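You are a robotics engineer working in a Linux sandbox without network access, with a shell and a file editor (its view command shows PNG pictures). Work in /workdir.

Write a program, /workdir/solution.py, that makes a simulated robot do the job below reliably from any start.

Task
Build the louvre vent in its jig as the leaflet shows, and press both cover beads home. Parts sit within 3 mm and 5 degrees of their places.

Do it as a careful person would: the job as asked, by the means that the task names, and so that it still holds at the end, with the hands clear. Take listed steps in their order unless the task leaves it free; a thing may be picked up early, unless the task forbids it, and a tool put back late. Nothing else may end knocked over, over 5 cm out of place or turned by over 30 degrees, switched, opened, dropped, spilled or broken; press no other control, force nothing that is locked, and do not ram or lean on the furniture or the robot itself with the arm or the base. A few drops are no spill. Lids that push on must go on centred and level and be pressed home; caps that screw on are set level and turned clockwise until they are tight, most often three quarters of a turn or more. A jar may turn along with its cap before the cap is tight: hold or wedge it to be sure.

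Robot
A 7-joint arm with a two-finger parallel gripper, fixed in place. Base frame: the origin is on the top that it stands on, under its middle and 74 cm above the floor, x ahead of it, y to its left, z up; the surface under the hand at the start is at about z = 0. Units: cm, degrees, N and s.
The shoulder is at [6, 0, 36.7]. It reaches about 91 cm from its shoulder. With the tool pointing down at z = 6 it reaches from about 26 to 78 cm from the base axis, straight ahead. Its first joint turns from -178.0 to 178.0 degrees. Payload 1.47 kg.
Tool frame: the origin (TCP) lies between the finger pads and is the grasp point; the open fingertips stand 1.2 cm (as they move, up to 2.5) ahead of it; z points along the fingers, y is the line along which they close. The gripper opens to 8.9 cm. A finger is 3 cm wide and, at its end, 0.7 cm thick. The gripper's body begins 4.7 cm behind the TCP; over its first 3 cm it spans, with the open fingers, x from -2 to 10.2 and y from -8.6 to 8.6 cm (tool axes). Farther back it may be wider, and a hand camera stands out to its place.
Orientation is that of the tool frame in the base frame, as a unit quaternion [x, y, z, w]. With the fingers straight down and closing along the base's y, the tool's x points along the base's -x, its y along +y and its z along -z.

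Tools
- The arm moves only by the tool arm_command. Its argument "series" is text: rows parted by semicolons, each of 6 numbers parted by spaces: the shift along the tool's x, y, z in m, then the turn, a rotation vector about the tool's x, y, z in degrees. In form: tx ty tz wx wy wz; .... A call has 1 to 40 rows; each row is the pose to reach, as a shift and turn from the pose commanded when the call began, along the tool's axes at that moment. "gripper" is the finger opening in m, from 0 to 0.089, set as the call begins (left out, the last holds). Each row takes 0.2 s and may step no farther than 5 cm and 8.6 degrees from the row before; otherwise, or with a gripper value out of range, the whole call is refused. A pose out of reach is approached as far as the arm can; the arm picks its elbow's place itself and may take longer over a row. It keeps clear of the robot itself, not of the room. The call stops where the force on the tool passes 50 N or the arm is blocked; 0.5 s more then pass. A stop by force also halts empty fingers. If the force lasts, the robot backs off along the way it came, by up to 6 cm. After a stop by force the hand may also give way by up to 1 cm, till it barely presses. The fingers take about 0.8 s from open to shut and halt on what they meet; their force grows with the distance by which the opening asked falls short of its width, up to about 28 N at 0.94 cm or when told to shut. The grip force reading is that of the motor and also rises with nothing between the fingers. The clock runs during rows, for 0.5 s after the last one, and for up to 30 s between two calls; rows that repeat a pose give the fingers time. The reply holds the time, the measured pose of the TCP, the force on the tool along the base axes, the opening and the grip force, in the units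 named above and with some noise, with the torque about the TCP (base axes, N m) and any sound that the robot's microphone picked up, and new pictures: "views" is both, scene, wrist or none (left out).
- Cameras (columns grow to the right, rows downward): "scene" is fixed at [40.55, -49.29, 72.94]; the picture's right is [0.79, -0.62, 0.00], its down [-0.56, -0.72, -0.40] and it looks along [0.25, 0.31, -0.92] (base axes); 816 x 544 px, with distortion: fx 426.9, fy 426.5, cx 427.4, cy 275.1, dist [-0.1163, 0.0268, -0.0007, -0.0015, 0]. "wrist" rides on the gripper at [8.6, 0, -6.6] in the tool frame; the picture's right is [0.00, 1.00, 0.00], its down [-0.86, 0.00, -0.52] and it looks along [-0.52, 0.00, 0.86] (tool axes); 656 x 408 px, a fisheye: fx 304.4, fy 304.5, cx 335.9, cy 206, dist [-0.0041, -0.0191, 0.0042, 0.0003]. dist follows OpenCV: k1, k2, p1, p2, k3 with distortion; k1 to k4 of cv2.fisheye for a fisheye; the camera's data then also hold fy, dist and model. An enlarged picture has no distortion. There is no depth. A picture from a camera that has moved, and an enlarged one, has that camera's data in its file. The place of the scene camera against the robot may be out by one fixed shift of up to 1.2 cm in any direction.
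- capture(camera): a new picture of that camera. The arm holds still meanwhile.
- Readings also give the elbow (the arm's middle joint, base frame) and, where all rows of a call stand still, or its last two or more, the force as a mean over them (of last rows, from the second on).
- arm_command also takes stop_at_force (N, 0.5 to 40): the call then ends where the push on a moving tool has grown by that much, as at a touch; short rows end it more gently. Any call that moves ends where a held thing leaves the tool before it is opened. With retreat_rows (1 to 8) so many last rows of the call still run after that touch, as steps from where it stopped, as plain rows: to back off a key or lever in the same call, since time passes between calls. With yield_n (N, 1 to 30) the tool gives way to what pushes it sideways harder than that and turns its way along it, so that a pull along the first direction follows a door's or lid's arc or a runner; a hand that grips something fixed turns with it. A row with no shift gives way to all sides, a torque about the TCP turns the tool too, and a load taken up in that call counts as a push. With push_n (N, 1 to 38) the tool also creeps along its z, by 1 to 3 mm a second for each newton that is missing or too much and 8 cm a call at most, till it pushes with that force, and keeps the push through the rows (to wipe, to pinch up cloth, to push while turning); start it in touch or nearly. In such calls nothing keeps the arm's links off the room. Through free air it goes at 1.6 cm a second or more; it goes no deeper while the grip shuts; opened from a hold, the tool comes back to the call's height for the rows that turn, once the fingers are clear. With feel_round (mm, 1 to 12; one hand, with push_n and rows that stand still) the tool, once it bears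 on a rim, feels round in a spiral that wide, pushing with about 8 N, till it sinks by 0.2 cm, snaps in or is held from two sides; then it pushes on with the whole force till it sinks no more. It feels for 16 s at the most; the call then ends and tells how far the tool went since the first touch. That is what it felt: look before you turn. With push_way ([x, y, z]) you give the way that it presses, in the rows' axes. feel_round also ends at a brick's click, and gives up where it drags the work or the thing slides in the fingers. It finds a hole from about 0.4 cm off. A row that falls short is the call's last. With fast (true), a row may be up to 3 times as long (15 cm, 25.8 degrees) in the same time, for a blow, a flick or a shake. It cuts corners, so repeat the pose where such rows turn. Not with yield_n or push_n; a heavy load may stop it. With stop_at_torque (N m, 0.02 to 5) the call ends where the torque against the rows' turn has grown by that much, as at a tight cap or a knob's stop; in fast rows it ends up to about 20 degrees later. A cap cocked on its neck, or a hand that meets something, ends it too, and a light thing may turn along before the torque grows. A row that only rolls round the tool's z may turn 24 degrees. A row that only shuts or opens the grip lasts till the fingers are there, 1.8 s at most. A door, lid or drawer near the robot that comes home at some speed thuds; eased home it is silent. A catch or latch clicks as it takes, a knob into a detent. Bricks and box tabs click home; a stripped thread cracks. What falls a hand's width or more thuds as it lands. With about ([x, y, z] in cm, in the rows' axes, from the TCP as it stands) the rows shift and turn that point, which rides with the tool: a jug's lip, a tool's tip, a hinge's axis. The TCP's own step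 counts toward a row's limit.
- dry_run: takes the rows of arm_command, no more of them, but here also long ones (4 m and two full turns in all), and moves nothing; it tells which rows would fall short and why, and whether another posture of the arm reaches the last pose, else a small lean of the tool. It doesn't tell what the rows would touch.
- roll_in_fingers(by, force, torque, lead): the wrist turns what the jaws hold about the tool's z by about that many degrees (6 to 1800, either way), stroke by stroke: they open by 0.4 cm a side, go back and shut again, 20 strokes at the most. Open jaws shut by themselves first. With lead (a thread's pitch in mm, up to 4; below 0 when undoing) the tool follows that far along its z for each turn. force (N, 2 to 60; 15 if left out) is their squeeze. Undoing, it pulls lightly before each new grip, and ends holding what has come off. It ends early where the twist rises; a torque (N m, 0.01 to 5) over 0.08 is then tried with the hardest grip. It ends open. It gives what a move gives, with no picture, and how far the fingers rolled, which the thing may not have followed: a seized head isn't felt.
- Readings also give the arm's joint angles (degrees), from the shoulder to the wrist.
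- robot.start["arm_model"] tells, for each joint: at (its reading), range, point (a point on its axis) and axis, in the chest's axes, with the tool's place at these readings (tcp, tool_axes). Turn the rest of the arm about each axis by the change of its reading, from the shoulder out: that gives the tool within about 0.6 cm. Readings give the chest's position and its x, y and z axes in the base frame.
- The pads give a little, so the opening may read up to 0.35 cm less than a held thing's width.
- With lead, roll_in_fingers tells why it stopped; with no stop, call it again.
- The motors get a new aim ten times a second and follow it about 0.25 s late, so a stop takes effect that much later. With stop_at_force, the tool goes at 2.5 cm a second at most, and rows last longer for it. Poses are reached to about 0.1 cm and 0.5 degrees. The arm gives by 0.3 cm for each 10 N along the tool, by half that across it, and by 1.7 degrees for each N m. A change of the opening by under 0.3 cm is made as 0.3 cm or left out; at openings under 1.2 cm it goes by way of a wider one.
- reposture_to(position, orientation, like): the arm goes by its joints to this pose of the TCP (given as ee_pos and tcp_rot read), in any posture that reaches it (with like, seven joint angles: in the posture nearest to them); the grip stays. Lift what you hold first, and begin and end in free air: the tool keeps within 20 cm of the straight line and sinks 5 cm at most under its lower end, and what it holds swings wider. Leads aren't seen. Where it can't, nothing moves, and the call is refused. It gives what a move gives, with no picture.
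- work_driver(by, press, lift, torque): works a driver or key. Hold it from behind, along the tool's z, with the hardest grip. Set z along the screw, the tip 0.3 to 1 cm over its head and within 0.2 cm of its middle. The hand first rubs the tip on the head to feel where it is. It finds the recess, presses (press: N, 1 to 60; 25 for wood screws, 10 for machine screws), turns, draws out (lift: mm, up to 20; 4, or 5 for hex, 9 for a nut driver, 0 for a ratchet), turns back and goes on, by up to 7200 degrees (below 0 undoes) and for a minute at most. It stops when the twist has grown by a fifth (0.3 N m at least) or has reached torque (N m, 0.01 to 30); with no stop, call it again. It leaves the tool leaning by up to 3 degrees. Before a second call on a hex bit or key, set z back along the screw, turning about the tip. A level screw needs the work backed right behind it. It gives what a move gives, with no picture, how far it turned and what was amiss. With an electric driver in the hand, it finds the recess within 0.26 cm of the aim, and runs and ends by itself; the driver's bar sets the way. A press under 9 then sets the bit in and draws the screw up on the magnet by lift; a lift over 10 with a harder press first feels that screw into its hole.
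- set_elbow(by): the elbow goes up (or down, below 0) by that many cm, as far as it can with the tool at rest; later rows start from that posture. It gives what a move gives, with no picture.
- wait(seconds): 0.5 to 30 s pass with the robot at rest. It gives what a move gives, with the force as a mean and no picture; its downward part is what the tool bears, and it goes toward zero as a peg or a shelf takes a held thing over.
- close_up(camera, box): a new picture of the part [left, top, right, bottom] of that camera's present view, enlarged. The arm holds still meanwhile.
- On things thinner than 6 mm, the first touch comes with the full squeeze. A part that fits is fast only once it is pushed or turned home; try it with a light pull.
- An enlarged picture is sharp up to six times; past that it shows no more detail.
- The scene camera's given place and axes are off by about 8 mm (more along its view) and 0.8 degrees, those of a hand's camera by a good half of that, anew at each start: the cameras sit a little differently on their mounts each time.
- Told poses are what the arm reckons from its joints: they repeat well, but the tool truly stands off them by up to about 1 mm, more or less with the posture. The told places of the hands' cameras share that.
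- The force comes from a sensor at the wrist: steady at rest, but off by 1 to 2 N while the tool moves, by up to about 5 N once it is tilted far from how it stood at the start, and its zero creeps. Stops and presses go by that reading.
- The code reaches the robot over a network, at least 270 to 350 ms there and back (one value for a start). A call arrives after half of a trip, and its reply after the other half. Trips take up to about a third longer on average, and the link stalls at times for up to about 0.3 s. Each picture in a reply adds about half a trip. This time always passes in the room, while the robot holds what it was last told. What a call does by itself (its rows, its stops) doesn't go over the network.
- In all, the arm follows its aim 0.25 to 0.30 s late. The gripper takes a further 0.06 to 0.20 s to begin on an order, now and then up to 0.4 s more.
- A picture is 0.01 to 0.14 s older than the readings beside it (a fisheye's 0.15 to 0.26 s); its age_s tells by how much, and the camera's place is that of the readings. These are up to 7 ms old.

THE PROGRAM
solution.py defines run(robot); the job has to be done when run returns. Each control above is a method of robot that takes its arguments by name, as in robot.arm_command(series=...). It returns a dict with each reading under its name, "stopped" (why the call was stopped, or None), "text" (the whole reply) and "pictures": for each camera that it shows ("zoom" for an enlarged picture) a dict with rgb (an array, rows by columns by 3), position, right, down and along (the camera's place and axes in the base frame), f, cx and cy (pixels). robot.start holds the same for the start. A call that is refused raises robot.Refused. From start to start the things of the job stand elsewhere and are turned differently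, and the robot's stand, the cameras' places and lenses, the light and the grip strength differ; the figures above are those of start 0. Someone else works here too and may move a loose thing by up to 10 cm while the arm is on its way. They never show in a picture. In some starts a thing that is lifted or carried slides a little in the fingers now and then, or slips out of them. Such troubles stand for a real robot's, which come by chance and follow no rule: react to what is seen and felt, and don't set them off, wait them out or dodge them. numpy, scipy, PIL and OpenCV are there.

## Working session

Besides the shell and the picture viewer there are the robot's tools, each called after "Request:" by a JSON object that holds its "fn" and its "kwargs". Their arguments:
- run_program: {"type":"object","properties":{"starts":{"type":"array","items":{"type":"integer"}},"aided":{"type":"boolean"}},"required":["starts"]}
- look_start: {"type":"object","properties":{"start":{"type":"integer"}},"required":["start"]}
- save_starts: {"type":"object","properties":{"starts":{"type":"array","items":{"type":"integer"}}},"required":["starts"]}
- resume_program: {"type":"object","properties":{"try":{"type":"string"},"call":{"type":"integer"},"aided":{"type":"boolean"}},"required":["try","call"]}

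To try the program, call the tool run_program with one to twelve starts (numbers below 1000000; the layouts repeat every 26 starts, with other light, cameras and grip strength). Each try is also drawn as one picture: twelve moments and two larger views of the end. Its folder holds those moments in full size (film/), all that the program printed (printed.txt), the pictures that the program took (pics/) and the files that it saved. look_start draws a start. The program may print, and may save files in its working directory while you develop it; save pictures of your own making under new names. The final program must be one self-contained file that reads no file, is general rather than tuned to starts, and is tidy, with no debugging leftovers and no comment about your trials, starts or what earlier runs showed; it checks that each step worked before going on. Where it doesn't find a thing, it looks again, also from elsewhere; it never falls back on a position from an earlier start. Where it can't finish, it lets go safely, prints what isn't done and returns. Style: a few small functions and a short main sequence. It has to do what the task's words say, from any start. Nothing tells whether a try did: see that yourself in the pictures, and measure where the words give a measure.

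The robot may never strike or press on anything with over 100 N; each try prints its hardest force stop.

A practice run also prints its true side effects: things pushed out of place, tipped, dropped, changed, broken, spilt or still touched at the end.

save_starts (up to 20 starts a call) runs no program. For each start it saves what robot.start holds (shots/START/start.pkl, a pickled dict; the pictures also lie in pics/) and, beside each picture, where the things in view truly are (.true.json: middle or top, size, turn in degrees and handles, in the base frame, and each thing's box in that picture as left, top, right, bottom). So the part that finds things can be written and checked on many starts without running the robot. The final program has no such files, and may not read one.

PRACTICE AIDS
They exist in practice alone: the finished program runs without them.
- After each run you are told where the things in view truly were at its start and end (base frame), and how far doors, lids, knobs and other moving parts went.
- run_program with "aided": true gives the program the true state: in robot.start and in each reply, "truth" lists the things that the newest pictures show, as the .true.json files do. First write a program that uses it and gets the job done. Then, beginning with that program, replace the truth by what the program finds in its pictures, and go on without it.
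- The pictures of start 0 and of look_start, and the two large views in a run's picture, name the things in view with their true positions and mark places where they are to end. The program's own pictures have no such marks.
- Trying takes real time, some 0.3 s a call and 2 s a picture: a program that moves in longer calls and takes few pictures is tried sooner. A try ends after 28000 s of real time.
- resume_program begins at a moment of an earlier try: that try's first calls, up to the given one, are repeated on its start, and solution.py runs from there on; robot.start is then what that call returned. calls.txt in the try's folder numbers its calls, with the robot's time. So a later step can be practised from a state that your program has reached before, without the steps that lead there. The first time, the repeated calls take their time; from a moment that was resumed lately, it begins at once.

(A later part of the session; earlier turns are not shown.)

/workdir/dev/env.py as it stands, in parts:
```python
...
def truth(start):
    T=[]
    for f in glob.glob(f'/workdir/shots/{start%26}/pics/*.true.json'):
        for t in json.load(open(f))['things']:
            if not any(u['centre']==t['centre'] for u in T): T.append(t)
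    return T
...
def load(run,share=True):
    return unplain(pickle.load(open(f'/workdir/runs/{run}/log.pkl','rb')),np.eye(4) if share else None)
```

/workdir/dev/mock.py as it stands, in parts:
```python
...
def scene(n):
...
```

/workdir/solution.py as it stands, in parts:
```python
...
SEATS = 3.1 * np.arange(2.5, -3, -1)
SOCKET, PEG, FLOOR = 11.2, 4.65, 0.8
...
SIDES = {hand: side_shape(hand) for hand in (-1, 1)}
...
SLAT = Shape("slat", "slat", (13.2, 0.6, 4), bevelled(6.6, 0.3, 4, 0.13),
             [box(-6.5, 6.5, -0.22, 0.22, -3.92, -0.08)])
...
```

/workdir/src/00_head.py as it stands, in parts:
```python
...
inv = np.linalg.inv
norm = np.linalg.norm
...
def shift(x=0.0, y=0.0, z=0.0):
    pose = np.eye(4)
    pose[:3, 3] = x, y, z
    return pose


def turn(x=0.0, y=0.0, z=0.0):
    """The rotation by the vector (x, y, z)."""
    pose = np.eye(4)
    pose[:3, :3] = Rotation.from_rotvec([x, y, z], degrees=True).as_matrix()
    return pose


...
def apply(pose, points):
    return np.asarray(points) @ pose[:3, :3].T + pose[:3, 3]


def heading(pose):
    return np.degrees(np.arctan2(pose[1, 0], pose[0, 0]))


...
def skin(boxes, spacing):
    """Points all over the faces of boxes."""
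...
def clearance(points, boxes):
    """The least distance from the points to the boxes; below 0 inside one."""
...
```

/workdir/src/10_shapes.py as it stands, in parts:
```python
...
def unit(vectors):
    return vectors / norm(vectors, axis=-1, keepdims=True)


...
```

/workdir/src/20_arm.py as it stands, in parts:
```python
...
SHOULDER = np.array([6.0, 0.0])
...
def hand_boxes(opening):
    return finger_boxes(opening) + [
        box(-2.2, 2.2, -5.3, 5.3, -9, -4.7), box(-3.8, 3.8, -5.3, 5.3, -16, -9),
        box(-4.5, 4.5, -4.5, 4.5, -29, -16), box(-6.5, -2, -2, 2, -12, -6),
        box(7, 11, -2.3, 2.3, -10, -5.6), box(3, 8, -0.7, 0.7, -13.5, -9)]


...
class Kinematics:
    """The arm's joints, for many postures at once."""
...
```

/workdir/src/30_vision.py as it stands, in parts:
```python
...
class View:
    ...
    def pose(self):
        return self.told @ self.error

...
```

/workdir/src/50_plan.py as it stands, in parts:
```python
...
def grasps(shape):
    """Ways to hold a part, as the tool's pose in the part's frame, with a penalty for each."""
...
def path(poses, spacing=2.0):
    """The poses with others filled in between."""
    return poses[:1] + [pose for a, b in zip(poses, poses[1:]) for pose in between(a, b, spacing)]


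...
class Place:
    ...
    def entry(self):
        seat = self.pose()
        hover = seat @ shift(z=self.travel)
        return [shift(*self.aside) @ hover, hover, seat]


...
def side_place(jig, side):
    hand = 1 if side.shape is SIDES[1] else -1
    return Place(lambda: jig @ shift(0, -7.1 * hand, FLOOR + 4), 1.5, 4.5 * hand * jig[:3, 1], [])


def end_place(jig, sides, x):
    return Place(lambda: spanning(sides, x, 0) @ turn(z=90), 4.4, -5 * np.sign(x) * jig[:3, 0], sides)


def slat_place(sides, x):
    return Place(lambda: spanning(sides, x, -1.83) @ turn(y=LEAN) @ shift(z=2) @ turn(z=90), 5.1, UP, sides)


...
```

```bash
cd /workdir && cat src/30_vision.py src/40_scene.py
```

```text
# ---------------------------------------------------------------- pictures

TINTS = {"bench": (0, 0), "grey": (0.33, 0.025), "slat": (0.68, -0.01), "wood": (1.05, 0),
         "bead": (0.8, 0.14), "other": (0.3, -0.2)}


def camera_pose(picture):
    pose = shift(*picture["position"])
    axes = np.transpose([picture["right"], picture["down"], picture["along"]])
    pose[:3, :3] = Rotation.from_matrix(axes).as_matrix()
    return pose


def sample(image, pixels):
    """The image's values at an array of pixel positions."""
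    flat = pixels.reshape(len(pixels), -1, 2).astype(np.float32)
    values = cv2.remap(image, flat, None, cv2.INTER_LINEAR, borderMode=cv2.BORDER_CONSTANT)
    return values.reshape(*pixels.shape[:-1], -1)


class View:
    """A picture without distortion. The camera's true place is its told one times `error`."""

    def __init__(self, picture, error, blockers):
        self.told, self.error, self.blockers = camera_pose(picture), error, blockers
        self.f, self.centre = picture["f"], np.array([picture["cx"], picture["cy"]])
        self.image = np.log(cv2.GaussianBlur(picture["rgb"].astype(np.float32), (0, 0), 0.9) + 12)
        self.size = np.array(self.image.shape[1::-1])

    def pose(self):
        return self.told @ self.error

    def project(self, points, nudge=np.eye(4)):
        seen = apply(inv(self.pose() @ nudge), points)
        return self.f * seen[..., :2] / np.maximum(seen[..., 2:], 0.1) + self.centre

    def tint(self):
        """Each pixel's warmth and redness, which hardly change with the light's strength."""
        red, green, blue = cv2.split(np.log(np.exp(self.image) - 8))
        return np.dstack([red - blue, red - green - 0.43 * (red - blue)])

    def kinds(self, bench):
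        """For each pixel how much it looks like each tint; all zero where the robot is in the way."""
        tint = self.tint() - np.float32(bench)
        tint[..., 0] = np.clip(tint[..., 0], 0, 1.1)
        odds = [np.exp(-0.5 * (((tint - np.float32(mean)) / np.float32([0.12, 0.04])) ** 2).sum(2))
                for mean in TINTS.values()]
        kinds = np.dstack(odds) / (sum(odds) + 1e-12)[..., None]
        free = np.ones(kinds.shape[:2], np.uint8)
        for block in moved(np.eye(4), self.blockers, 0.7):
            corners = skin([block], 3)
            corners = corners[apply(inv(self.pose()), corners)[:, 2] > 3]
            if len(corners):
                cv2.fillConvexPoly(free, cv2.convexHull(self.project(corners).astype(np.int32)), 0)
        return kinds * free[..., None]

    def directions(self, blur):
        """The edges' directions, with their angles doubled so that their sign drops out."""
        x, y = (cv2.Sobel(self.image, cv2.CV_32F, k, 1 - k, scale=1 / 8) for k in (1, 0))
        field = np.dstack([(x * x - y * y).sum(2), 2 * (x * y).sum(2)])
        field /= (x * x + y * y).sum(2, keepdims=True) + 0.05 ** 2
        return cv2.GaussianBlur(field, (0, 0), blur)

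    def edges(self, shape, pose, boxes):
        """The shape's edge points that are in sight, and the edges' normals in the picture."""
        points, along, *faces = shape.samples.transpose(1, 0, 2)
        eye = self.pose()[:3, 3]
        ray = unit(apply(inv(pose), eye) - points)
        one, two = ((face * ray).sum(1) for face in faces)
        fold = (faces[0] * faces[1]).sum(1)
        smooth = (np.minimum(one, two) > 0) & (fold > 0.9) & (fold < 0.999)
        pixels = self.project(apply(pose, points))
        seen = (np.maximum(one, two) > 0.05) & ~smooth & (abs(pixels - self.size / 2) < self.size / 2 - 6).all(1)
        seen[seen] = ~hidden(eye, apply(pose, points[seen] + 0.03 * (faces[0] + faces[1])[seen]),
                             self.blockers + boxes + moved(pose, shape.boxes))
        run = self.project(apply(pose, points[seen] + 0.01 * along[seen])) - pixels[seen]
        return points[seen], unit(run[:, ::-1] * [1, -1] + 1e-12)

    def nearest_edges(self, pixels, normals, reach):
        """How far along each normal the likeliest edge lies, and how clear it is (0 to 1)."""
        steps = np.arange(-np.ceil(2 * reach) - 2, np.ceil(2 * reach) + 3)
        lines = pixels[:, None] + steps[:, None] * normals[:, None]
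        aside = 1.5 * normals[:, None, ::-1] * [1, -1]
        profile = sum(sample(self.image, np.clip(lines + k * aside, 0, self.size - 1)) for k in (-1, 0, 1))
        slope = norm(np.gradient(profile, axis=1), axis=2) / 3
        left, middle, right = slope[:, :-2], slope[:, 1:-1], slope[:, 2:]
        clear = np.where((middle > left) & (middle >= right), middle ** 2 / (middle ** 2 + 0.04 ** 2), 0)
        best = np.arange(len(pixels)), (clear * np.exp(-0.5 * (steps[1:-1] / reach) ** 2)).argmax(1)
        bend = np.minimum(left[best] + right[best] - 2 * middle[best], -1e-6)
        return steps[1:-1][best[1]] + np.clip((left[best] - right[best]) / bend / 2, -1, 1), clear[best]


# ---------------------------------------------------------------- finding things roughly

CELL = 0.5


def bench_tint(views):
    tints = np.vstack([view.tint()[::4, ::4].reshape(-1, 2) for view in views])
    return np.median(tints[(tints[:, 0] < -0.15) & (tints[:, 0] > -0.7)], 0)


class Chart:
    """The tints of a square of the bench as the views show them from above."""

    def __init__(self, views, bench, middle, reach):
        steps = np.arange(-reach, reach, CELL)
        self.places = np.dstack(np.meshgrid(middle[0] + steps, middle[1] + steps))
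        self.views, self.kinds = views, [view.kinds(bench) for view in views]

    def layer(self, height):
        points = np.dstack([self.places, np.full(self.places.shape[:2], height)])
        total = sum(sample(kinds, view.project(points)) for view, kinds in zip(self.views, self.kinds))
        return dict(zip(TINTS, cv2.split(total / (total.sum(2, keepdims=True) + 0.2))))

    def best(self, tint, length, width, height, taken=()):
        """The best match for a rectangle of that tint on the blue bench: its score and pose."""
        layer = self.layer(height)
        inside = layer[tint] - layer["bench"]
        for pose, size in taken:
            local = (self.places - pose[:2, 3]) @ unit(pose[:2, :2].T).T
            inside[(abs(local) < np.array(size[:2]) / 2 + 0.6).all(2)] = -0.3
        around = np.minimum(layer["bench"] * 2, 1) - layer["other"]
        count = int(np.hypot(length + 6, width + 6) / CELL / 2)
        grid = CELL * np.dstack(np.meshgrid(*[np.arange(-count, count + 1)] * 2))
        matches = []
        for angle in range(0, 180, 3):
            local = abs(grid @ turn(z=angle)[:2, :2]) - (length / 2, width / 2)
            core, near = (np.clip(0.5 + (out - local) / CELL, 0, 1).prod(2) for out in (0, 2))
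            score = (cv2.filter2D(inside, -1, core / core.sum(), borderType=cv2.BORDER_CONSTANT) + 0.5 *
                     cv2.filter2D(around, -1, (near - core) / (near - core).sum(), borderType=cv2.BORDER_CONSTANT))
            cell = np.unravel_index(score.argmax(), score.shape)
            matches.append((score[cell], shift(*self.places[cell], height) @ turn(z=angle)))
        return max(matches, key=lambda match: match[0])


# ---------------------------------------------------------------- fitting edges

def rates(view, pose, points, with_camera=False):
    """How the points move in the picture with the six (or twelve) unknowns of a fit."""
    here = view.project(apply(pose, points))
    nudges = [offset(0.01 * axis) for axis in np.eye(6)]
    there = [view.project(apply(pose @ nudge, points)) for nudge in nudges]
    there += [view.project(apply(pose, points), nudge) for nudge in nudges if with_camera]
    return here, (np.array(there) - here) / 0.01


def handedness(views, pose):
    """Tells from the sharp wall of each groove's mouth which side this is: its shape and pose."""
    def contrast(guess):
        shape, pose = guess
        hand = 1 if shape is SIDES[1] else -1
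        points = apply(pose, [[(x + 0.99 + step, 0.7 * hand, 0) for x in SEATS] for step in (-0.17, 0.17)])
        total = 0
        for view in views:
            top, mouth = sample(view.image, view.project(points))
            total += np.minimum(norm(top - mouth, axis=1) * (top[:, 0] > mouth[:, 0]), 0.8).sum()
        return total
    return max([(shape, pose @ turn(z=spin)) for shape in SIDES.values() for spin in (0, 180)], key=contrast)


def search(views, shape, pose, spread, boxes):
    """The pose on a grid around the given one whose edges match the pictures best."""
    chosen = np.argsort(np.array(spread) * [1, 1, 1, 0.02, *[shape.size[0] / 150] * 2])[-3:]
    grid = np.zeros((15 ** 3, 6))
    grid[:, chosen] = list(product(np.linspace(-2, 2, 15), repeat=3))
    score = -0.004 * (grid ** 2).sum(1)
    for view in views:
        points, normals = view.edges(shape, pose, boxes)
        if len(points) > 20:
            every = 1 + len(points) // 400
            here, change = rates(view, pose, points[::every])
            x, y = normals[::every].T
            step = norm(change, axis=2).mean(1) * spread * 4 / 14
            field = view.directions(max(1.0, 0.5 * step.max()))
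            found = sample(field, here + np.tensordot(grid * spread, change, 1))
            match = (found * np.c_[x * x - y * y, 2 * x * y]).sum(2).mean(1)
            score += match / max(match.max(), 0.02) * len(points) / len(shape.samples) / len(views) * 3
    return pose @ offset(grid[score.argmax()] * spread)


def fit(views, shape, guess, spread, boxes=(), camera_spread=()):
    """Fits a shape's edges to the views. Gives its pose and the share of the edges found.

    `spread` tells how far the guess may be off. With `camera_spread`, the camera's error,
    which the views share, is corrected as well.
    """
    boxes, firmness = list(boxes), 1 / np.r_[spread, camera_spread] ** 2
    pose, support = search(views, shape, guess, spread, boxes), 0.0
    for reach in (5, 4, 3, 2, 2, 1.5, 1.5):
        slack = np.r_[difference(guess, pose), difference(np.eye(4), views[0].error)][:len(firmness)]
        matrix, pull, hits = np.diag(firmness), -firmness * slack, [np.zeros(10)]
        for view in views:
            points, normals = view.edges(shape, pose, boxes)
            if len(points):
                here, change = rates(view, pose, points, len(firmness) > 6)
                gap, clear = view.nearest_edges(here, normals, reach)
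                across, weight = (change * normals).sum(2), 0.2 * clear / (1 + (2 * gap / reach) ** 2) ** 2
                matrix += (across * weight) @ across.T
                pull += (across * weight) @ gap
                hits.append((clear > 0.15) & (abs(gap) < 1.5))
        step, support = np.linalg.solve(matrix, pull), np.concatenate(hits).mean()
        pose = pose @ offset(step[:6])
        if len(step) > 6:
            views[0].error[:] = views[0].error @ offset(step[6:])
    return pose, support


# ---------------------------------------------------------------- the scene

ROUGHLY = np.array([1.0, 0.7, 0.15, 0.3, 0.3, 3.0])
NEARLY = np.array([0.25, 0.25, 0.1, 0.3, 0.3, 0.8])
CLOSELY = np.array([0.08, 0.08, 0.06, 0.15, 0.15, 0.2])
HEIGHTS = {"side": 4.0, "end": 4.0, "slat": 4.0, "bead": 1.7}


class Part:
    def __init__(self, shape, pose):
        self.shape, self.pose, self.name, self.built_in = shape, pose, shape.name, False

    def boxes(self):
        return moved(self.pose, self.shape.boxes)

    def corners(self, pose=None):
        corners = np.array(list(product((-0.5, 0.5), (-0.5, 0.5), (-1, 0)))) * self.shape.size
        return apply(self.pose if pose is None else pose, corners)

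    def footprint(self):
        frame = shift(*self.corners().mean(0)) @ turn(z=heading(self.pose))
        return frame, np.ptp(apply(inv(frame), self.corners()), axis=0)


def recognise(views, name, rough, boxes):
    """The shape and pose of a part that lies about at `rough`, and the share of its edges found."""
    if name == "bead":
        middle = shift(*rough[:2, 3]) @ turn(z=heading(rough))
        guesses = [middle @ shift(z=height) @ turn(x=roll) @ shift(z=0.5) for roll, height in
                   ((0, 1.45), (46, 1.15), (-46, 1.15), (90, 1.1), (-90, 1.1), (180, 0.6))]
        fits = [fit(views, BEAD, guess, [1, 0.7, 0.7 if abs(guess[2, 1]) > 0.5 else 0.3, 3, 2, 2], boxes)
                for guess in guesses]
        return BEAD, *max(fits, key=lambda found: found[1])
    shape = {"side": PLAIN_SIDE, "end": END, "slat": SLAT}[name]
    pose, _ = fit(views, shape, rough, ROUGHLY, boxes)
    if name == "side":
        shape, pose = handedness(views, pose)
    return shape, *fit(views, shape, shift(*pose[:2, 3], rough[2, 3]) @ turn(z=heading(pose)), NEARLY, boxes)


class Scene:
    """What the hand's camera has found out about the bench."""

    def __init__(self, robot, arm):
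        self.robot, self.arm = robot, arm
        self.lens = robot.start["pictures"]["wrist"]
        self.mount, self.error = inv(arm.tcp) @ camera_pose(self.lens), np.eye(4)
        self.fixtures, self.card, self.parts = STAND + [BENCH], [], []
        self.jig = self.bench = None

    def boxes(self, *but):
        return self.fixtures + self.card + [b for part in self.parts if part not in but for b in part.boxes()]

    def look(self, points=None):
        """An enlarged picture that takes in the points."""
        frame, size = [111, 0, 561, 408], np.array(self.lens["rgb"].shape[1::-1])
        if points is not None:
            seen = apply(inv(self.arm.tcp @ self.mount @ self.error), points)
            angles = unit(seen[:, :2] + 1e-9) * np.arctan2(norm(seen[:, :2], axis=1), seen[:, 2])[:, None]
            pixels = np.clip(self.lens["f"] * angles + (self.lens["cx"], self.lens["cy"]), (125, 14), size - (110, 20))
            frame = [int(v) for v in (*pixels.min(0) - 14, *pixels.max(0) + 14)]
        picture = self.robot.close_up(camera="wrist", box=frame)["pictures"]["zoom"]
        blockers = moved(self.arm.tcp, hand_boxes(self.arm.opening)) + moved(np.eye(4), [STAND[0], POLE], 0.3)
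        return View(picture, self.error, blockers + self.card)

    def view(self, points, distance=17, but=(), unlike=()):
        """Looks at the points from a handy place, which is not that of the views in `unlike`."""
        goals, penalties = [], []
        for yaw, pitch, more in product(range(0, 360, 30), (-25, 0, 20, 40), (0, 8)):
            goals.append(shift(*points.mean(0)) @ turn(z=yaw) @ DOWN @ turn(y=pitch) @ shift(z=-distance - more))
            camera = goals[-1] @ self.mount
            ray = unit(camera[:3, 3] - points.mean(0))
            penalties.append(3 * hidden(camera[:3, 3], points + 0.3 * UP, self.boxes(*but)).mean()
                             + 4 * (1 - ray[2]) + more / 16
                             + sum(max(0, 4 - norm(difference(view.told, camera)[3:]) / 25) for view in unlike))
        for k, posture in self.arm.ranked(goals, penalties):
            if self.arm.room(posture[None], self.boxes()) > 2.5:
                self.arm.travel(goals[k], posture, self.boxes())
                return self.look(points)
        raise Trouble("there is no place to look from")

    def sweep(self, first=-100):
        """Pictures of the whole bench, from a ring around the robot."""
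        views = []
        for bearing in range(first, 115, 26):
            goal = shift(*SHOULDER) @ turn(z=bearing) @ shift(42, 0, 41) @ DOWN @ turn(y=20)
            self.arm.travel(goal, next(self.arm.ranked([goal], [0]))[1], self.boxes())
            views.append(self.look())
        return views

    def find_jig(self, views):
        """Finds the jig, and with it all that is fixed to the bench, and the leaflet."""
        self.bench = bench_tint(views)
        score, jig = Chart(views, self.bench, (30, 8), 60).best("grey", 30, 20.8, 1.2)
        if score < 0.9:
            raise Trouble("the jig is not to be seen")
        jig[2, 3] = 0
        if jig[:2, 1] @ (jig[:2, 3] - SHOULDER) < 0:
            jig = jig @ turn(z=180)
        self.note_jig(fit(views, JIG, jig, [1, 1, 0.2, 0.3, 0.3, 2])[0])
        leaflet, share = fit(views, LEAFLET, self.jig @ shift(-4, 22.7), [5, 1.5, 0.2, 0.3, 0.3, 2.5])
        self.card = moved(leaflet, LEAFLET.boxes, 0.3)
        if share < 0.25:
            self.card = moved(self.jig @ shift(-4, 22), [(m, h + [8, 0, 0]) for m, h in LEAFLET.boxes])
        for view in views:
            view.blockers += self.card

    def note_jig(self, jig):
        self.jig = shift(*jig[:2, 3]) @ turn(z=heading(jig))
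        self.fixtures = STAND + [BENCH] + moved(self.jig, JIG.boxes + RESTS + [RACK, WALL])

    def calibrate(self, far):
        """Finds the camera's true place on the hand from pictures of the jig from all round."""
        corners, near = rectangle(15, 10.4, 1), []
        for _ in range(5):
            near.append(self.view(apply(self.jig, corners * 1.05), 15, unlike=near))
        seen = [apply(inv(view.pose()) @ fit([view], JIG, self.jig, [0.6, 0.6, 0.6, 0.5, 0.5, 1])[0], corners)
                for view in near]

        def misfit(x):
            true = apply(self.jig @ shift(*x[6:8]) @ turn(z=x[8]), corners)
            return np.r_[np.ravel([apply(view.told @ offset(x[:6]), points) - true
                                   for view, points in zip(near, seen)]), 0.2 * x[:6]]

        x = least_squares(misfit, np.zeros(9), loss="soft_l1", f_scale=0.1).x
        self.error[:], jig = offset(x[:6]), self.jig @ shift(*x[6:8]) @ turn(z=x[8])
        for _ in range(2):
            jig, share = fit(near + far, JIG, jig, [0.15, 0.15, 0.01, 0.02, 0.02, 0.4], [], [0.5] * 6)
        if share < 0.4:
            raise Trouble("the jig's edges are not clear in the pictures")
        self.note_jig(jig)

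    def taken(self, *but):
        """The patches of the bench on which no further part is to be looked for."""
        return [(self.jig @ shift(30.55, 5), (22, 15))] + [p.footprint() for p in self.parts if p not in but]

    def find_parts(self, views):
        self.parts = [Part(SLAT, self.jig @ slot) for slot in SLOTS]
        chart = Chart(views, self.bench, (30, 8), 85)
        for shape in (PLAIN_SIDE, PLAIN_SIDE, END, END, BEAD, BEAD):
            _, rough = chart.best(shape.tint, *shape.size[:2], HEIGHTS[shape.name], self.taken())
            self.parts.append(Part(*recognise(views, shape.name, rough, [])[:2]))

    def locate(self, part):
        """Looks closely at a loose part, also if it has been moved, and notes how it lies."""
        views = []
        for attempt in range(4):
            middle = part.corners().mean(0)
            points = middle + (part.corners() - middle) * 1.1
            if attempt:
                points = np.vstack([points, middle + rectangle(14, 14, 0)])
            views.append(self.view(points, 17 + 3 * attempt, [part], views))
            chart = Chart(views, self.bench, middle, 26)
            rough = chart.best(part.shape.tint, *part.shape.size[:2], HEIGHTS[part.name], self.taken(part))[1]
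            for guess in (part.pose, rough):
                shape, pose, share = recognise(views, part.name, guess, self.boxes(part))
                if share > 0.7:
                    part.shape, part.pose = shape, pose
                    return
        raise Trouble(f"a {part.name} is not to be found")
```

```bash
cd /workdir && cat dev/env.py dev/mock.py dev/p1.py dev/t_look.py dev/mt.py
```

```text
import sys,pickle,glob,json,time
for _f in sorted(glob.glob('/workdir/src/*.py')): exec(compile(open(_f).read(),_f,'exec'))
sys.path.insert(0,'/workdir/dev')
from mt import mont
np.set_printoptions(precision=2,suppress=True,linewidth=170)
def bgr(view): return np.clip(np.exp(view.image)-12,0,255).astype(np.uint8)[:,:,::-1].copy()
def draw(view,items,boxes=(),scale=1):
    im=cv2.resize(bgr(view),None,fx=scale,fy=scale,interpolation=cv2.INTER_CUBIC)
    for shape,pose in items:
        other=[b for s,p in items if p is not pose for b in moved(p,s.boxes)]
        pts,n=view.edges(shape,pose,list(boxes)+other)
        if not len(pts): continue
        px=view.project(apply(pose,pts));gap,cl=view.nearest_edges(px,n,1.5)
        for p,g,c in zip(px,gap,cl):
            q=(p+.5)*scale-.5
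            cv2.circle(im,(int(q[0]*16),int(q[1]*16)),10,(0,255,0) if c>.15 and abs(g)<1.5 else (0,0,255),-1,cv2.LINE_AA,4)
    return im
def truth(start):
    T=[]
    for f in glob.glob(f'/workdir/shots/{start%26}/pics/*.true.json'):
        for t in json.load(open(f))['things']:
            if not any(u['centre']==t['centre'] for u in T): T.append(t)
    return T
def unplain(o,err):
    if isinstance(o,dict) and o.get('isview'):
        v=View.__new__(View);v.__dict__.update(o);v.image=v.image.astype(np.float32)
        if err is not None: v.error=err
        return v
    if isinstance(o,dict): return {k:unplain(v,err) for k,v in o.items()}
    if isinstance(o,(list,tuple)): return [unplain(v,err) for v in o]
    return o
def load(run,share=True):
    return unplain(pickle.load(open(f'/workdir/runs/{run}/log.pkl','rb')),np.eye(4) if share else None)
from env import *
class Mock:
    class Refused(Exception): pass
    def __init__(s,n):
        s.start=pickle.load(open(f'/workdir/shots/{n}/start.pkl','rb'));s.k=Kinematics(s.start)
        s.q=np.array(s.start['joint angles']);s.T=s.k.forward(s.q[None])[0][0];s.w=8.9;s.n=0
    def reply(s):
        s.n+=1
        return {'ee_pos':s.T[:3,3].tolist(),'tcp_rot':Rotation.from_matrix(s.T[:3,:3]).as_quat().tolist(),'joint angles':s.q.tolist(),'gripper_width':s.w,'ft_force':[0,0,0],'stopped':None,'text':''}
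    def wait(s,seconds): return s.reply()
    def reposture_to(s,position,orientation,like):
        s.T=shift(*position);s.T[:3,:3]=Rotation.from_quat(orientation).as_matrix();s.q=np.array(like);return s.reply()
    def arm_command(s,series,gripper=None,**k):
        if gripper is not None: s.w=gripper*100
        T0=s.T
        for row in series.split(';'):
            s.T=T0@offset(np.array(row.split(),float)*[100,100,100,1,1,1])
            q,c=s.k.solve(s.T[None],s.q[None],15)
            if not np.isfinite(c[0]): print('   MOCK: row unreachable',s.T[:3,3])
            s.q=q[0]
        return s.reply()
    def close_up(s,camera,box):
        p=dict(s.start['pictures']['wrist']);T0=shift(*s.start['ee_pos']);T0[:3,:3]=Rotation.from_quat(s.start['tcp_rot']).as_matrix()
        C=s.T@inv(T0)@camera_pose(p);p.update(position=C[:3,3],right=C[:3,0],down=C[:3,1],along=C[:3,2],rgb=p['rgb'][:8,:8])
        return {'pictures':{'zoom':p}}
def scene(n):
    r=Mock(n);arm=Arm(r);sc=Scene(r,arm);T=truth(n)
    sl=[t for t in T if 'slat' in t['name']];R=turn(z=sl[0]['yaw'])
    c=min(sl,key=lambda t:np.dot(t['centre'],R[:3,0]))['centre'];sc.jig=J=shift(c[0],c[1],0)@R@shift(-21.8,-5,0)
    lf=[t for t in T if 'leaf' in t['name']]
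    L=shift(*lf[0]['centre'][:2])@turn(z=lf[0]['yaw']) if lf else J@shift(-3,23)
    sc.card=moved(L,LEAFLET.boxes,.3);sc.note_jig(J)
    hand=-1
    for name in ('side','end','bead'):
        for t in T:
            if name in t['name']:
                P=shift(*t['centre'][:2],t['foot_top_z'][1])@turn(z=t['yaw']+(90 if name=='end' else 0))
                sc.parts.append(Part({'side':SIDES[hand],'end':END,'bead':BEAD}[name],P))
                if name=='side': hand=-hand
    sc.parts+=[Part(SLAT,J@s) for s in SLOTS]
    return r,arm,sc
from mock import *
SP=(np.eye(4),turn(z=180))
def desc(pl):
    G=pl.grasp;fl=G[0,0]>0
    return f"{pl.part.name[:2]}:{pl.cost:.1f}"+(f"(p{np.degrees(np.arcsin(G[2,0])):.0f} J5 {pl.pick_posture[4]:.0f}/{pl.place_posture[4]:.0f})" if pl.cost>2 else '')+('g' if pl.gap<.5 else '')+('x' if len(pl.exit)>3 else '')
for n in map(int,sys.argv[1:]):
    r,arm,sc=scene(n);t0=time.time();J=sc.jig;out=f'{n}:'
    P=lambda name:[p for p in sc.parts if p.name==name]
    def do(part,place,alt=SP,short=0):
        global out
        e=place.entry();e[-1]=e[-1]@shift(z=short)
        try: pl=Plan(arm,sc,part,e,alt);out+=' '+desc(pl)
        except Trouble: out+=f' {part.name}:FAIL'
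        part.pose=place.pose()
    for s in P('side'): do(s,side_place(J,s),SP[:1])
    sides=sorted(P('side'),key=lambda s:s.shape is SIDES[-1])
    for e,x in zip(P('end'),(SOCKET,-SOCKET)): do(e,end_place(J,sides,x))
    for s,x in zip(P('slat'),SEATS): do(s,slat_place(sides,x),short=2.9*(x==SEATS[0]))
    for b,s in zip(P('bead'),sides): do(b,bead_place(J,s))
    print(out,f'{time.time()-t0:.0f}s',flush=True)

import pickle
def run(robot):
    arm=Arm(robot);sc=Scene(robot,arm);log={}
    V=sc.sweep();sc.find_jig(V);log['survey']=V;log['jig']=sc.jig;log['bench']=sc.bench;log['leaflet']=sc.leaflet
    C=Chart(V,sc.bench,(30,8),85)
    taken=[(sc.jig,(29.8,20.6)),(sc.jig@shift(30.55,5),(23,17))]
    for shape in (SIDES[1],SIDES[1],END,END,BEAD,BEAD):
        s,P=C.best(shape.tint,*shape.size[:2],HEIGHTS[shape.name],taken)
        taken.append((P,shape.size));sc.parts.append(Part(shape,P))
    sc.parts+=[Part(SLAT,sc.jig@s) for s in SLOTS]
    log['cal']=sc.calibrate()
    log['parts']=[(p.shape.name,p.pose,sc.view(p.corners(),but=[p])) for p in sc.parts[:6]]
    log['rack']=sc.view(np.vstack([p.corners() for p in sc.parts[6:]]),14,but=sc.parts[6:])
    log['fixtures']=sc.fixtures
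    def plain(o):
        if isinstance(o,View):
            d=dict(o.__dict__);d['image']=d['image'].astype(np.float16);d['isview']=1;return d
        if isinstance(o,dict): return {k:plain(v) for k,v in o.items()}
        if isinstance(o,(list,tuple)): return [plain(v) for v in o]
        return o
    pickle.dump(plain(log),open('log.pkl','wb'))
import cv2,numpy as np,sys
def mont(ims,out,n=2,scale=1):
    ims=[cv2.imread(x) if isinstance(x,str) else x for x in ims]
    if scale!=1: ims=[cv2.resize(i,None,fx=scale,fy=scale,interpolation=cv2.INTER_AREA if scale<1 else cv2.INTER_CUBIC) for i in ims]
    h=max(i.shape[0] for i in ims);w=max(i.shape[1] for i in ims)
    ims=[cv2.copyMakeBorder(i,0,h-i.shape[0],0,w-i.shape[1],0) for i in ims]
    while len(ims)%n: ims.append(ims[0]*0)
    cv2.imwrite(out,np.vstack([np.hstack(ims[k:k+n]) for k in range(0,len(ims),n)]))
if __name__=='__main__':
    mont(sys.argv[4:],sys.argv[1],int(sys.argv[2]),float(sys.argv[3]))
```

View /workdir/start0/pics/000_scene.png

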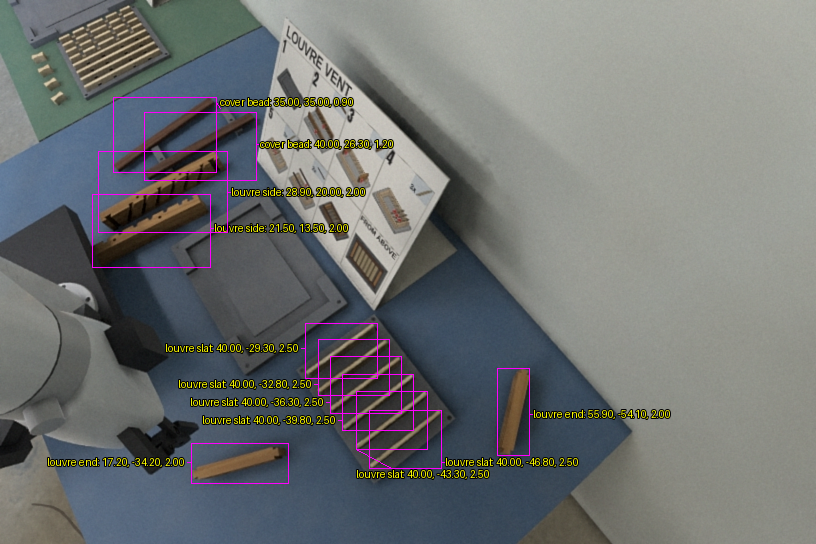

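```bash
cd /workdir && ls runs pics | head -120; cat shots/13/pics/*scene*.true.json | head -c 2500
```

```text
pics:
m.png

runs:
003_start20
004_start1
005_start1
006_start1
007_start13
008_start13
009_start0
009_start11
009_start14
009_start16
009_start2
009_start21
009_start23
009_start25
009_start3
009_start4
009_start8
009_start9
010_start13
010_start14
010_start16
010_start21
010_start23
010_start3
010_start8
011_start13
012_start13
013_start14
013_start16
013_start23
013_start3
013_start8
{"time_s": 0.0, "things": [{"name": "louvre slat", "centre": [40.0, -29.2, 2.5], "size": [0.6, 13.2, 4.0], "yaw": -90.0, "tilt": 0, "foot_top_z": [0.5, 4.5], "box": [516, 440, 557, 517]}, {"name": "louvre slat", "centre": [40.0, -32.7, 2.5], "size": [0.6, 13.2, 4.0], "yaw": -90.0, "tilt": 0, "foot_top_z": [0.5, 4.5], "box": [501, 446, 539, 524]}, {"name": "louvre slat", "centre": [40.0, -36.2, 2.5], "size": [0.6, 13.2, 4.0], "yaw": -90.0, "tilt": 0, "foot_top_z": [0.5, 4.5], "box": [485, 451, 520, 530]}, {"name": "louvre slat", "centre": [40.0, -39.7, 2.5], "size": [0.6, 13.2, 4.0], "yaw": -90.0, "tilt": 0, "foot_top_z": [0.5, 4.5], "box": [469, 457, 500, 536]}, {"name": "louvre slat", "centre": [40.0, -43.2, 2.5], "size": [0.6, 13.2, 4.0], "yaw": -90.0, "tilt": 0, "foot_top_z": [0.5, 4.5], "box": [452, 463, 481, 542]}, {"name": "louvre slat", "centre": [40.0, -46.7, 2.5], "size": [0.6, 13.2, 4.0], "yaw": -90.0, "tilt": 0, "foot_top_z": [0.5, 4.5], "box": [435, 468, 461, 549]}, {"name": "louvre side", "centre": [23.5, 9.1, 2.0], "size": [25.4, 2.2, 4.0], "yaw": 11.0, "tilt": 0, "foot_top_z": [0.0, 4.0], "box": [606, 308, 700, 404]}, {"name": "louvre end", "centre": [3.5, -26.1, 2.0], "size": [1.8, 13.4, 4.0], "yaw": -101.0, "tilt": 0, "foot_top_z": [0.0, 4.0], "box": [477, 287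, 495, 344]}, {"name": "louvre side", "centre": [27.1, 19.0, 2.0], "size": [25.4, 2.2, 4.0], "yaw": -4.0, "tilt": 0, "foot_top_z": [0.0, 4.0], "box": [652, 302, 734, 410]}, {"name": "louvre end", "centre": [15.9, -36.5, 2.0], "size": [1.8, 13.4, 4.0], "yaw": -167.0, "tilt": 0, "foot_top_z": [0.0, 4.0], "box": [432, 353, 489, 393]}, {"name": "cover bead", "centre": [40.0, 26.3, 1.2], "size": [25.4, 2.2, 1.8], "yaw": 0.0, "tilt": 0, "foot_top_z": [0.3, 2.1], "box": [702, 341, 799, 454]}, {"name": "cover bead", "centre": [34.2, 37.4, 0.9], "size": [25.4, 2.2, 1.8], "yaw": -176.0, "tilt": 180, "foot_top_z": [0.0, 1.8], "box": [715, 314, 809, 414]}]}
```

```bash
cd /workdir/dev && cat > p2.py <<'E'
from mock import *
r,arm,sc=scene(13);J=sc.jig
P=lambda name:[p for p in sc.parts if p.name==name]
for s in P('side'): s.pose=side_place(J,s).pose()
sides=sorted(P('side'),key=lambda s:s.shape is SIDES[-1])
for e,x in zip(P('end'),(SOCKET,-SOCKET)): e.pose=end_place(J,sides,x).pose()
print([ (inv(J)@s.pose)[:3,3] for s in sides])
for s,x in zip(P('slat'),SEATS):
    pl=slat_place(sides,x);e=pl.entry()
    if x==SEATS[0]: e[-1]=e[-1]@shift(z=2.9)
    boxes=sc.boxes(s)
    for g,pen in grasps(SLAT):
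        if pen==0:
            pts=skin(hand_boxes(.6+.7),.8)
            print(x,[round(clearance(apply(p@g,pts),boxes),2) for p in path(e[::-1])], [round(clearance(apply(s.pose@sp@g,skin(hand_boxes(.6+1.4),.8)),boxes),2) for sp in (np.eye(4),turn(z=180))])
    s.pose=pl.pose()
E
python3 p2.py
```

```text
[array([ 0. , -7.1,  4.7]), array([0. , 7.1, 4.7])]
7.75 [np.float64(0.12), np.float64(0.97), np.float64(1.87), np.float64(2.85)] [np.float64(1.19), np.float64(1.19)]
7.75 [np.float64(0.12), np.float64(0.97), np.float64(1.87), np.float64(2.85)] [np.float64(1.19), np.float64(1.19)]
4.65 [np.float64(0.15), np.float64(0.42), np.float64(0.85), np.float64(1.99), np.float64(2.93)] [np.float64(1.19), np.float64(1.19)]
4.65 [np.float64(0.15), np.float64(0.42), np.float64(0.85), np.float64(1.99), np.float64(2.93)] [np.float64(1.19), np.float64(1.19)]
1.55 [np.float64(0.01), np.float64(0.42), np.float64(0.85), np.float64(2.13), np.float64(3.1)] [np.float64(1.19), np.float64(1.19)]
1.55 [np.float64(0.01), np.float64(0.42), np.float64(0.85), np.float64(2.13), np.float64(3.1)] [np.float64(1.19), np.float64(1.19)]
-1.55 [np.float64(0.2), np.float64(0.42), np.float64(0.85), np.float64(2.13), np.float64(3.1)] [np.float64(1.19), np.float64(1.19)]
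-1.55 [np.float64(0.2), np.float64(0.42), np.float64(0.85), np.float64(2.13), np.float64(3.1)] [np.float64(1.19), np.float64(1.19)]
-4.65 [np.float64(0.2), np.float64(0.42), np.float64(0.85), np.float64(2.13), np.float64(3.1)] [np.float64(1.19), np.float64(1.19)]
-4.65 [np.float64(0.2), np.float64(0.42), np.float64(0.85), np.float64(2.13), np.float64(3.1)] [np.float64(1.19), np.float64(1.19)]
-7.75 [np.float64(0.2), np.float64(0.42), np.float64(0.85), np.float64(2.13), np.float64(3.1)] [np.float64(1.59), np.float64(1.59)]
-7.75 [np.float64(0.2), np.float64(0.42), np.float64(0.85), np.float64(2.13), np.float64(3.1)] [np.float64(1.59), np.float64(1.59)]
```

```bash
cd /workdir/dev && cat > p3.py <<'E'
from mock import *
for n in range(26):
    r,arm,sc=scene(n);J=sc.jig
    def d(p):
        v=p.pose[:2,3]-SHOULDER;a=np.degrees(np.arccos(abs(unit(v)@p.pose[:2,0])))
        return f"{p.name[:2]} r{norm(v):.0f}/{a:.0f}"
    T=truth(n)
    print(n,f"jig({J[0,3]:.0f},{J[1,3]:.0f},{heading(J):.0f})",' '.join(d(p) for p in sc.parts[:-6]+sc.parts[-1:]),[ (t['tilt'],t['foot_top_z'][0]) for t in T if 'bead' in t['name']],[t['tilt'] for t in T if t['tilt'] and 'bead' not in t['name']])
print(Kinematics(r.start).range)
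E
python3 p3.py
```

```text
0 jig(35,-8,-90) si r21/48 si r30/44 en r36/51 en r74/82 be r43/38 be r45/41 sl r58/54 [(0, 0.3), (0, 0.0)] []
1 jig(30,2,-90) si r30/49 si r38/46 en r36/28 en r21/48 be r46/51 be r56/22 sl r47/52 [(0, 0.3), (2, -0.2)] []
2 jig(23,27,-45) si r36/49 si r68/60 en r30/44 en r61/65 be r54/49 be r58/52 sl r48/42 [(0, 0.3), (0, 0.3)] []
3 jig(23,19,-45) si r30/33 si r36/46 en r40/49 en r22/45 be r45/73 be r52/66 sl r49/51 [(3, -0.4), (0, 0.0)] []
4 jig(23,27,-45) si r34/39 si r44/50 en r32/63 en r59/40 be r58/33 be r59/48 sl r48/42 [(3, -0.3), (90, 0.0)] []
5 jig(35,-8,-90) si r28/26 si r39/28 en r43/23 en r32/7 be r43/38 be r53/13 sl r58/54 [(0, 0.3), (1, -0.2)] []
6 jig(35,-2,-90) si r29/44 si r35/47 en r29/44 en r47/88 be r46/43 be r53/89 sl r54/51 [(0, 0.3), (0, 0.0)] []
7 jig(35,-17,-90) si r21/14 si r19/41 en r36/12 en r57/33 be r38/50 be r40/33 sl r66/59 [(0, 0.0), (0, 0.3)] []
8 jig(30,-12,-90) si r21/31 si r21/40 en r36/5 en r66/78 be r36/36 be r39/44 sl r59/61 [(0, 0.3), (90, 0.0)] []
9 jig(35,2,-90) si r32/41 si r36/46 en r14/70 en r21/58 be r50/47 be r58/11 sl r50/47 [(0, 0.3), (2, -0.2)] []
10 jig(30,-2,-90) si r27/46 si r27/62 en r41/83 en r23/42 be r39/42 be r63/81 sl r51/55 [(2, -0.3), (0, 0.0)] []
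11 jig(35,-12,-90) si r27/21 si r28/28 en r29/80 en r52/5 be r44/43 be r33/37 sl r62/57 [(0, 0.3), (90, 0.0)] []
12 jig(44,5,-45) si r23/21 si r23/6 en r45/16 en r63/4 be r37/16 be r42/2 sl r72/60 [(0, 0.3), (2, -0.2)] []
13 jig(35,-7,-90) si r20/16 si r28/46 en r26/84 en r38/2 be r43/38 be r47/49 sl r58/54 [(0, 0.3), (180, 0.0)] []
14 jig(35,-2,-90) si r22/48 si r33/43 en r30/36 en r40/84 be r46/43 be r55/86 sl r54/51 [(0, 0.3), (0, 0.0)] []
15 jig(30,-2,-90) si r21/23 si r35/52 en r26/18 en r60/44 be r43/47 be r49/53 sl r51/55 [(0, 0.3), (0, 0.0)] []
16 jig(35,-8,-90) si r28/20 si r38/32 en r31/43 en r62/82 be r43/38 be r55/89 sl r58/54 [(0, 0.3), (46, -0.6)] []
17 jig(35,-17,-90) si r26/13 si r23/36 en r43/56 en r65/61 be r38/26 be r42/11 sl r66/59 [(0, 0.3), (46, -0.6)] []
18 jig(30,2,-90) si r28/39 si r42/41 en r22/70 en r53/78 be r46/51 be r49/61 sl r47/52 [(0, 0.3), (0, 0.3)] []
19 jig(35,-2,-90) si r31/36 si r32/56 en r49/18 en r31/14 be r46/43 be r59/33 sl r54/51 [(0, 0.3), (0, 0.0)] []
20 jig(44,5,-45) si r29/11 si r25/11 en r60/67 en r44/85 be r37/16 be r39/24 sl r72/60 [(0, 0.3), (0, 0.3)] []
21 jig(51,-2,-45) si r28/29 si r29/17 en r48/19 en r54/19 be r39/15 be r35/10 sl r81/64 [(0, 0.0), (0, 0.3)] []
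22 jig(51,-2,-45) si r29/24 si r30/10 en r64/30 en r52/16 be r36/1 be r50/16 sl r81/64 [(0, 0.3), (0, 0.0)] []
23 jig(30,38,-90) si r63/75 si r68/79 en r14/38 en r51/79 be r77/68 be r81/87 sl r29/3 [(0, 0.3), (3, -0.4)] []
24 jig(35,-12,-90) si r23/26 si r28/27 en r46/57 en r44/16 be r39/38 be r43/38 sl r62/57 [(0, 0.3), (0, 0.3)] []
25 jig(44,5,-45) si r20/45 si r29/4 en r78/88 en r60/47 be r37/16 be r41/60 sl r72/60 [(0, 0.3), (2, -0.2)] []
[[-175.  175.]
 [-116.  118.]
 [-175.  175.]
 [  -3.  181.]
 [-175.  175.]
 [ -95.  178.]
 [-175.  175.]]
```

```bash
cd /workdir && python3 - <<'E'
import pickle
s=pickle.load(open('shots/3/start.pkl','rb'))
print({k:v for k,v in s.items() if k not in('pictures','arm_model','text')})
print({k:v for k,v in s['pictures']['wrist'].items() if k!='rgb'})
E
ls runs/013_start3 runs/013_start3/pics | head -30; head -c 1500 runs/013_start3/calls.txt; cat runs/013_start3/pics/0*zoom.json | head -c 900
```

```text
{'stopped': None, 'time_s': 0.0, 'ee_pos': [19.79, 35.31, 27.51], 'tcp_rot': [-0.002, 1.0, 0.0, 0.001], 'ft_force': [0.0, 0.0, 0.0], 'wrist_torque': [0.0, 0.0, 0.0], 'gripper_width': 8.89, 'gripper_force': 0.1, 'joint angles': [62.6, -13.8, 5.9, 140.3, 1.6, 53.3, -112.8], 'elbow': [4.61, -1.4, 66.41], 'chest position': [-0.01, -0.01, 36.71], 'chest axes': [[1.0, 0.0, 0.0], [0.0, 1.0, 0.0], [0.0, 0.0, 1.0]]}
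{'position': array([11.21, 35.25, 34.19]), 'right': array([-3.8e-03,  1.0e+00,  6.0e-04]), 'down': array([0.855 , 0.003 , 0.5187]), 'along': array([ 0.5187,  0.0025, -0.855 ]), 'f': 304.4, 'cx': 335.9, 'cy': 206.0, 'fy': 304.5, 'dist': array([-0.0041, -0.0191,  0.0042,  0.0003]), 'model': 'fisheye', 'age_s': 0.184}
runs/013_start3:
calls.txt
film
film.png
log.pkl
pics
printed.txt
solution.py

runs/013_start3/pics:
000_scene.json
000_scene.png
000_wrist.json
000_wrist.png
007_zoom.json
007_zoom.png
011_zoom.json
011_zoom.png
014_zoom.json
014_zoom.png
018_zoom.json
018_zoom.png
022_zoom.json
022_zoom.png
025_zoom.json
025_zoom.png
029_zoom.json
029_zoom.png
033_zoom.json
033_zoom.png
1 2.0 s reposture_to
2 4.9 s reposture_to
3 7.1 s reposture_to
4 9.2 s reposture_to
5 10.5 s wait
6 10.9 s close_up
7 12.6 s reposture_to
8 13.9 s wait
9 14.2 s close_up
10 16.0 s reposture_to
11 17.4 s wait
12 17.7 s close_up
13 20.2 s reposture_to
14 21.5 s wait
15 21.9 s close_up
16 23.8 s reposture_to
17 25.1 s wait
18 25.4 s close_up
19 27.2 s reposture_to
20 28.5 s wait
21 28.9 s close_up
22 31.4 s reposture_to
23 32.7 s wait
24 33.0 s close_up
25 34.8 s reposture_to
26 36.1 s wait
27 36.5 s close_up
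28 38.2 s reposture_to
29 39.5 s wait
30 39.9 s close_up
31 54.1 s reposture_to
32 55.5 s wait
33 55.8 s close_up
34 60.0 s reposture_to
35 61.4 s wait
36 61.7 s close_up
37 65.8 s reposture_to
38 67.2 s wait
39 67.5 s close_up
40 69.4 s reposture_to
41 76.4 s reposture_to
42 77.7 s wait
43 78.1 s close_up
44 82.3 s reposture_to
45 83.6 s wait
46 83.9 s close_up
47 87.6 s reposture_to
48 89.0 s wait
49 89.3 s close_up
50 91.5 s reposture_to
51 92.8 s wait
52 93.1 s close_up
53 95.7 s reposture_to
54 98.8 s reposture_to
55 100.1 s wait
56 100.4 s close_up
57 103.4 s reposture_to
58 104.7 s wait
59 105.0 s close_up
60 107.7 s reposture_to
61 110.6 s reposture_to
62 111.9 s wait
63 112.2 s close_up
64 114.7 s reposture_to
65 116.0 s wait
66 116.3 s close_up
67 118.7 s reposture_to
68 120.9 s reposture_to
69 123.1 s reposture_to
70 125.1 s reposture_to
71 126.5 s wait
72 126.8 s close_up
{"position": [-2.29, -47.2, 50.26], "right": [-0.9846, 0.1749, -0.0041], "down": [0.1708, 0.9659, 0.1946], "along": [0.038, 0.1909, -0.9809], "f": 271.6, "cx": 327.6, "cy": 332.6, "age_s": 0.184}{"position": [19.25, -46.03, 50.27], "right": [-0.9624, -0.2718, -0.0011], "down": [-0.2669, 0.9443, 0.1924], "along": [-0.0512, 0.1854, -0.9813], "f": 271.6, "cx": 327.6, "cy": 332.6, "age_s": 0.183}{"position": [38.13, -35.63, 50.24], "right": [-0.7436, -0.6686, -0.0007], "down": [-0.6562, 0.7298, 0.192], "along": [-0.1279, 0.1432, -0.9814], "f": 271.6, "cx": 327.6, "cy": 332.6, "age_s": 0.165}{"position": [50.43, -18.05, 50.21], "right": [-0.3749, -0.9271, 0.0002], "down": [-0.9095, 0.3678, 0.1941], "along": [-0.1799, 0.0726, -0.981], "f": 271.6, "cx": 327.6, "cy": 332.6, "age_s": 0.169}{"position": [53.78, 3.19, 50.18], "right": [0.0695, -0.9976, -0.0026], "down": [-0.9791, -0.0687, 0.1913], 
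```

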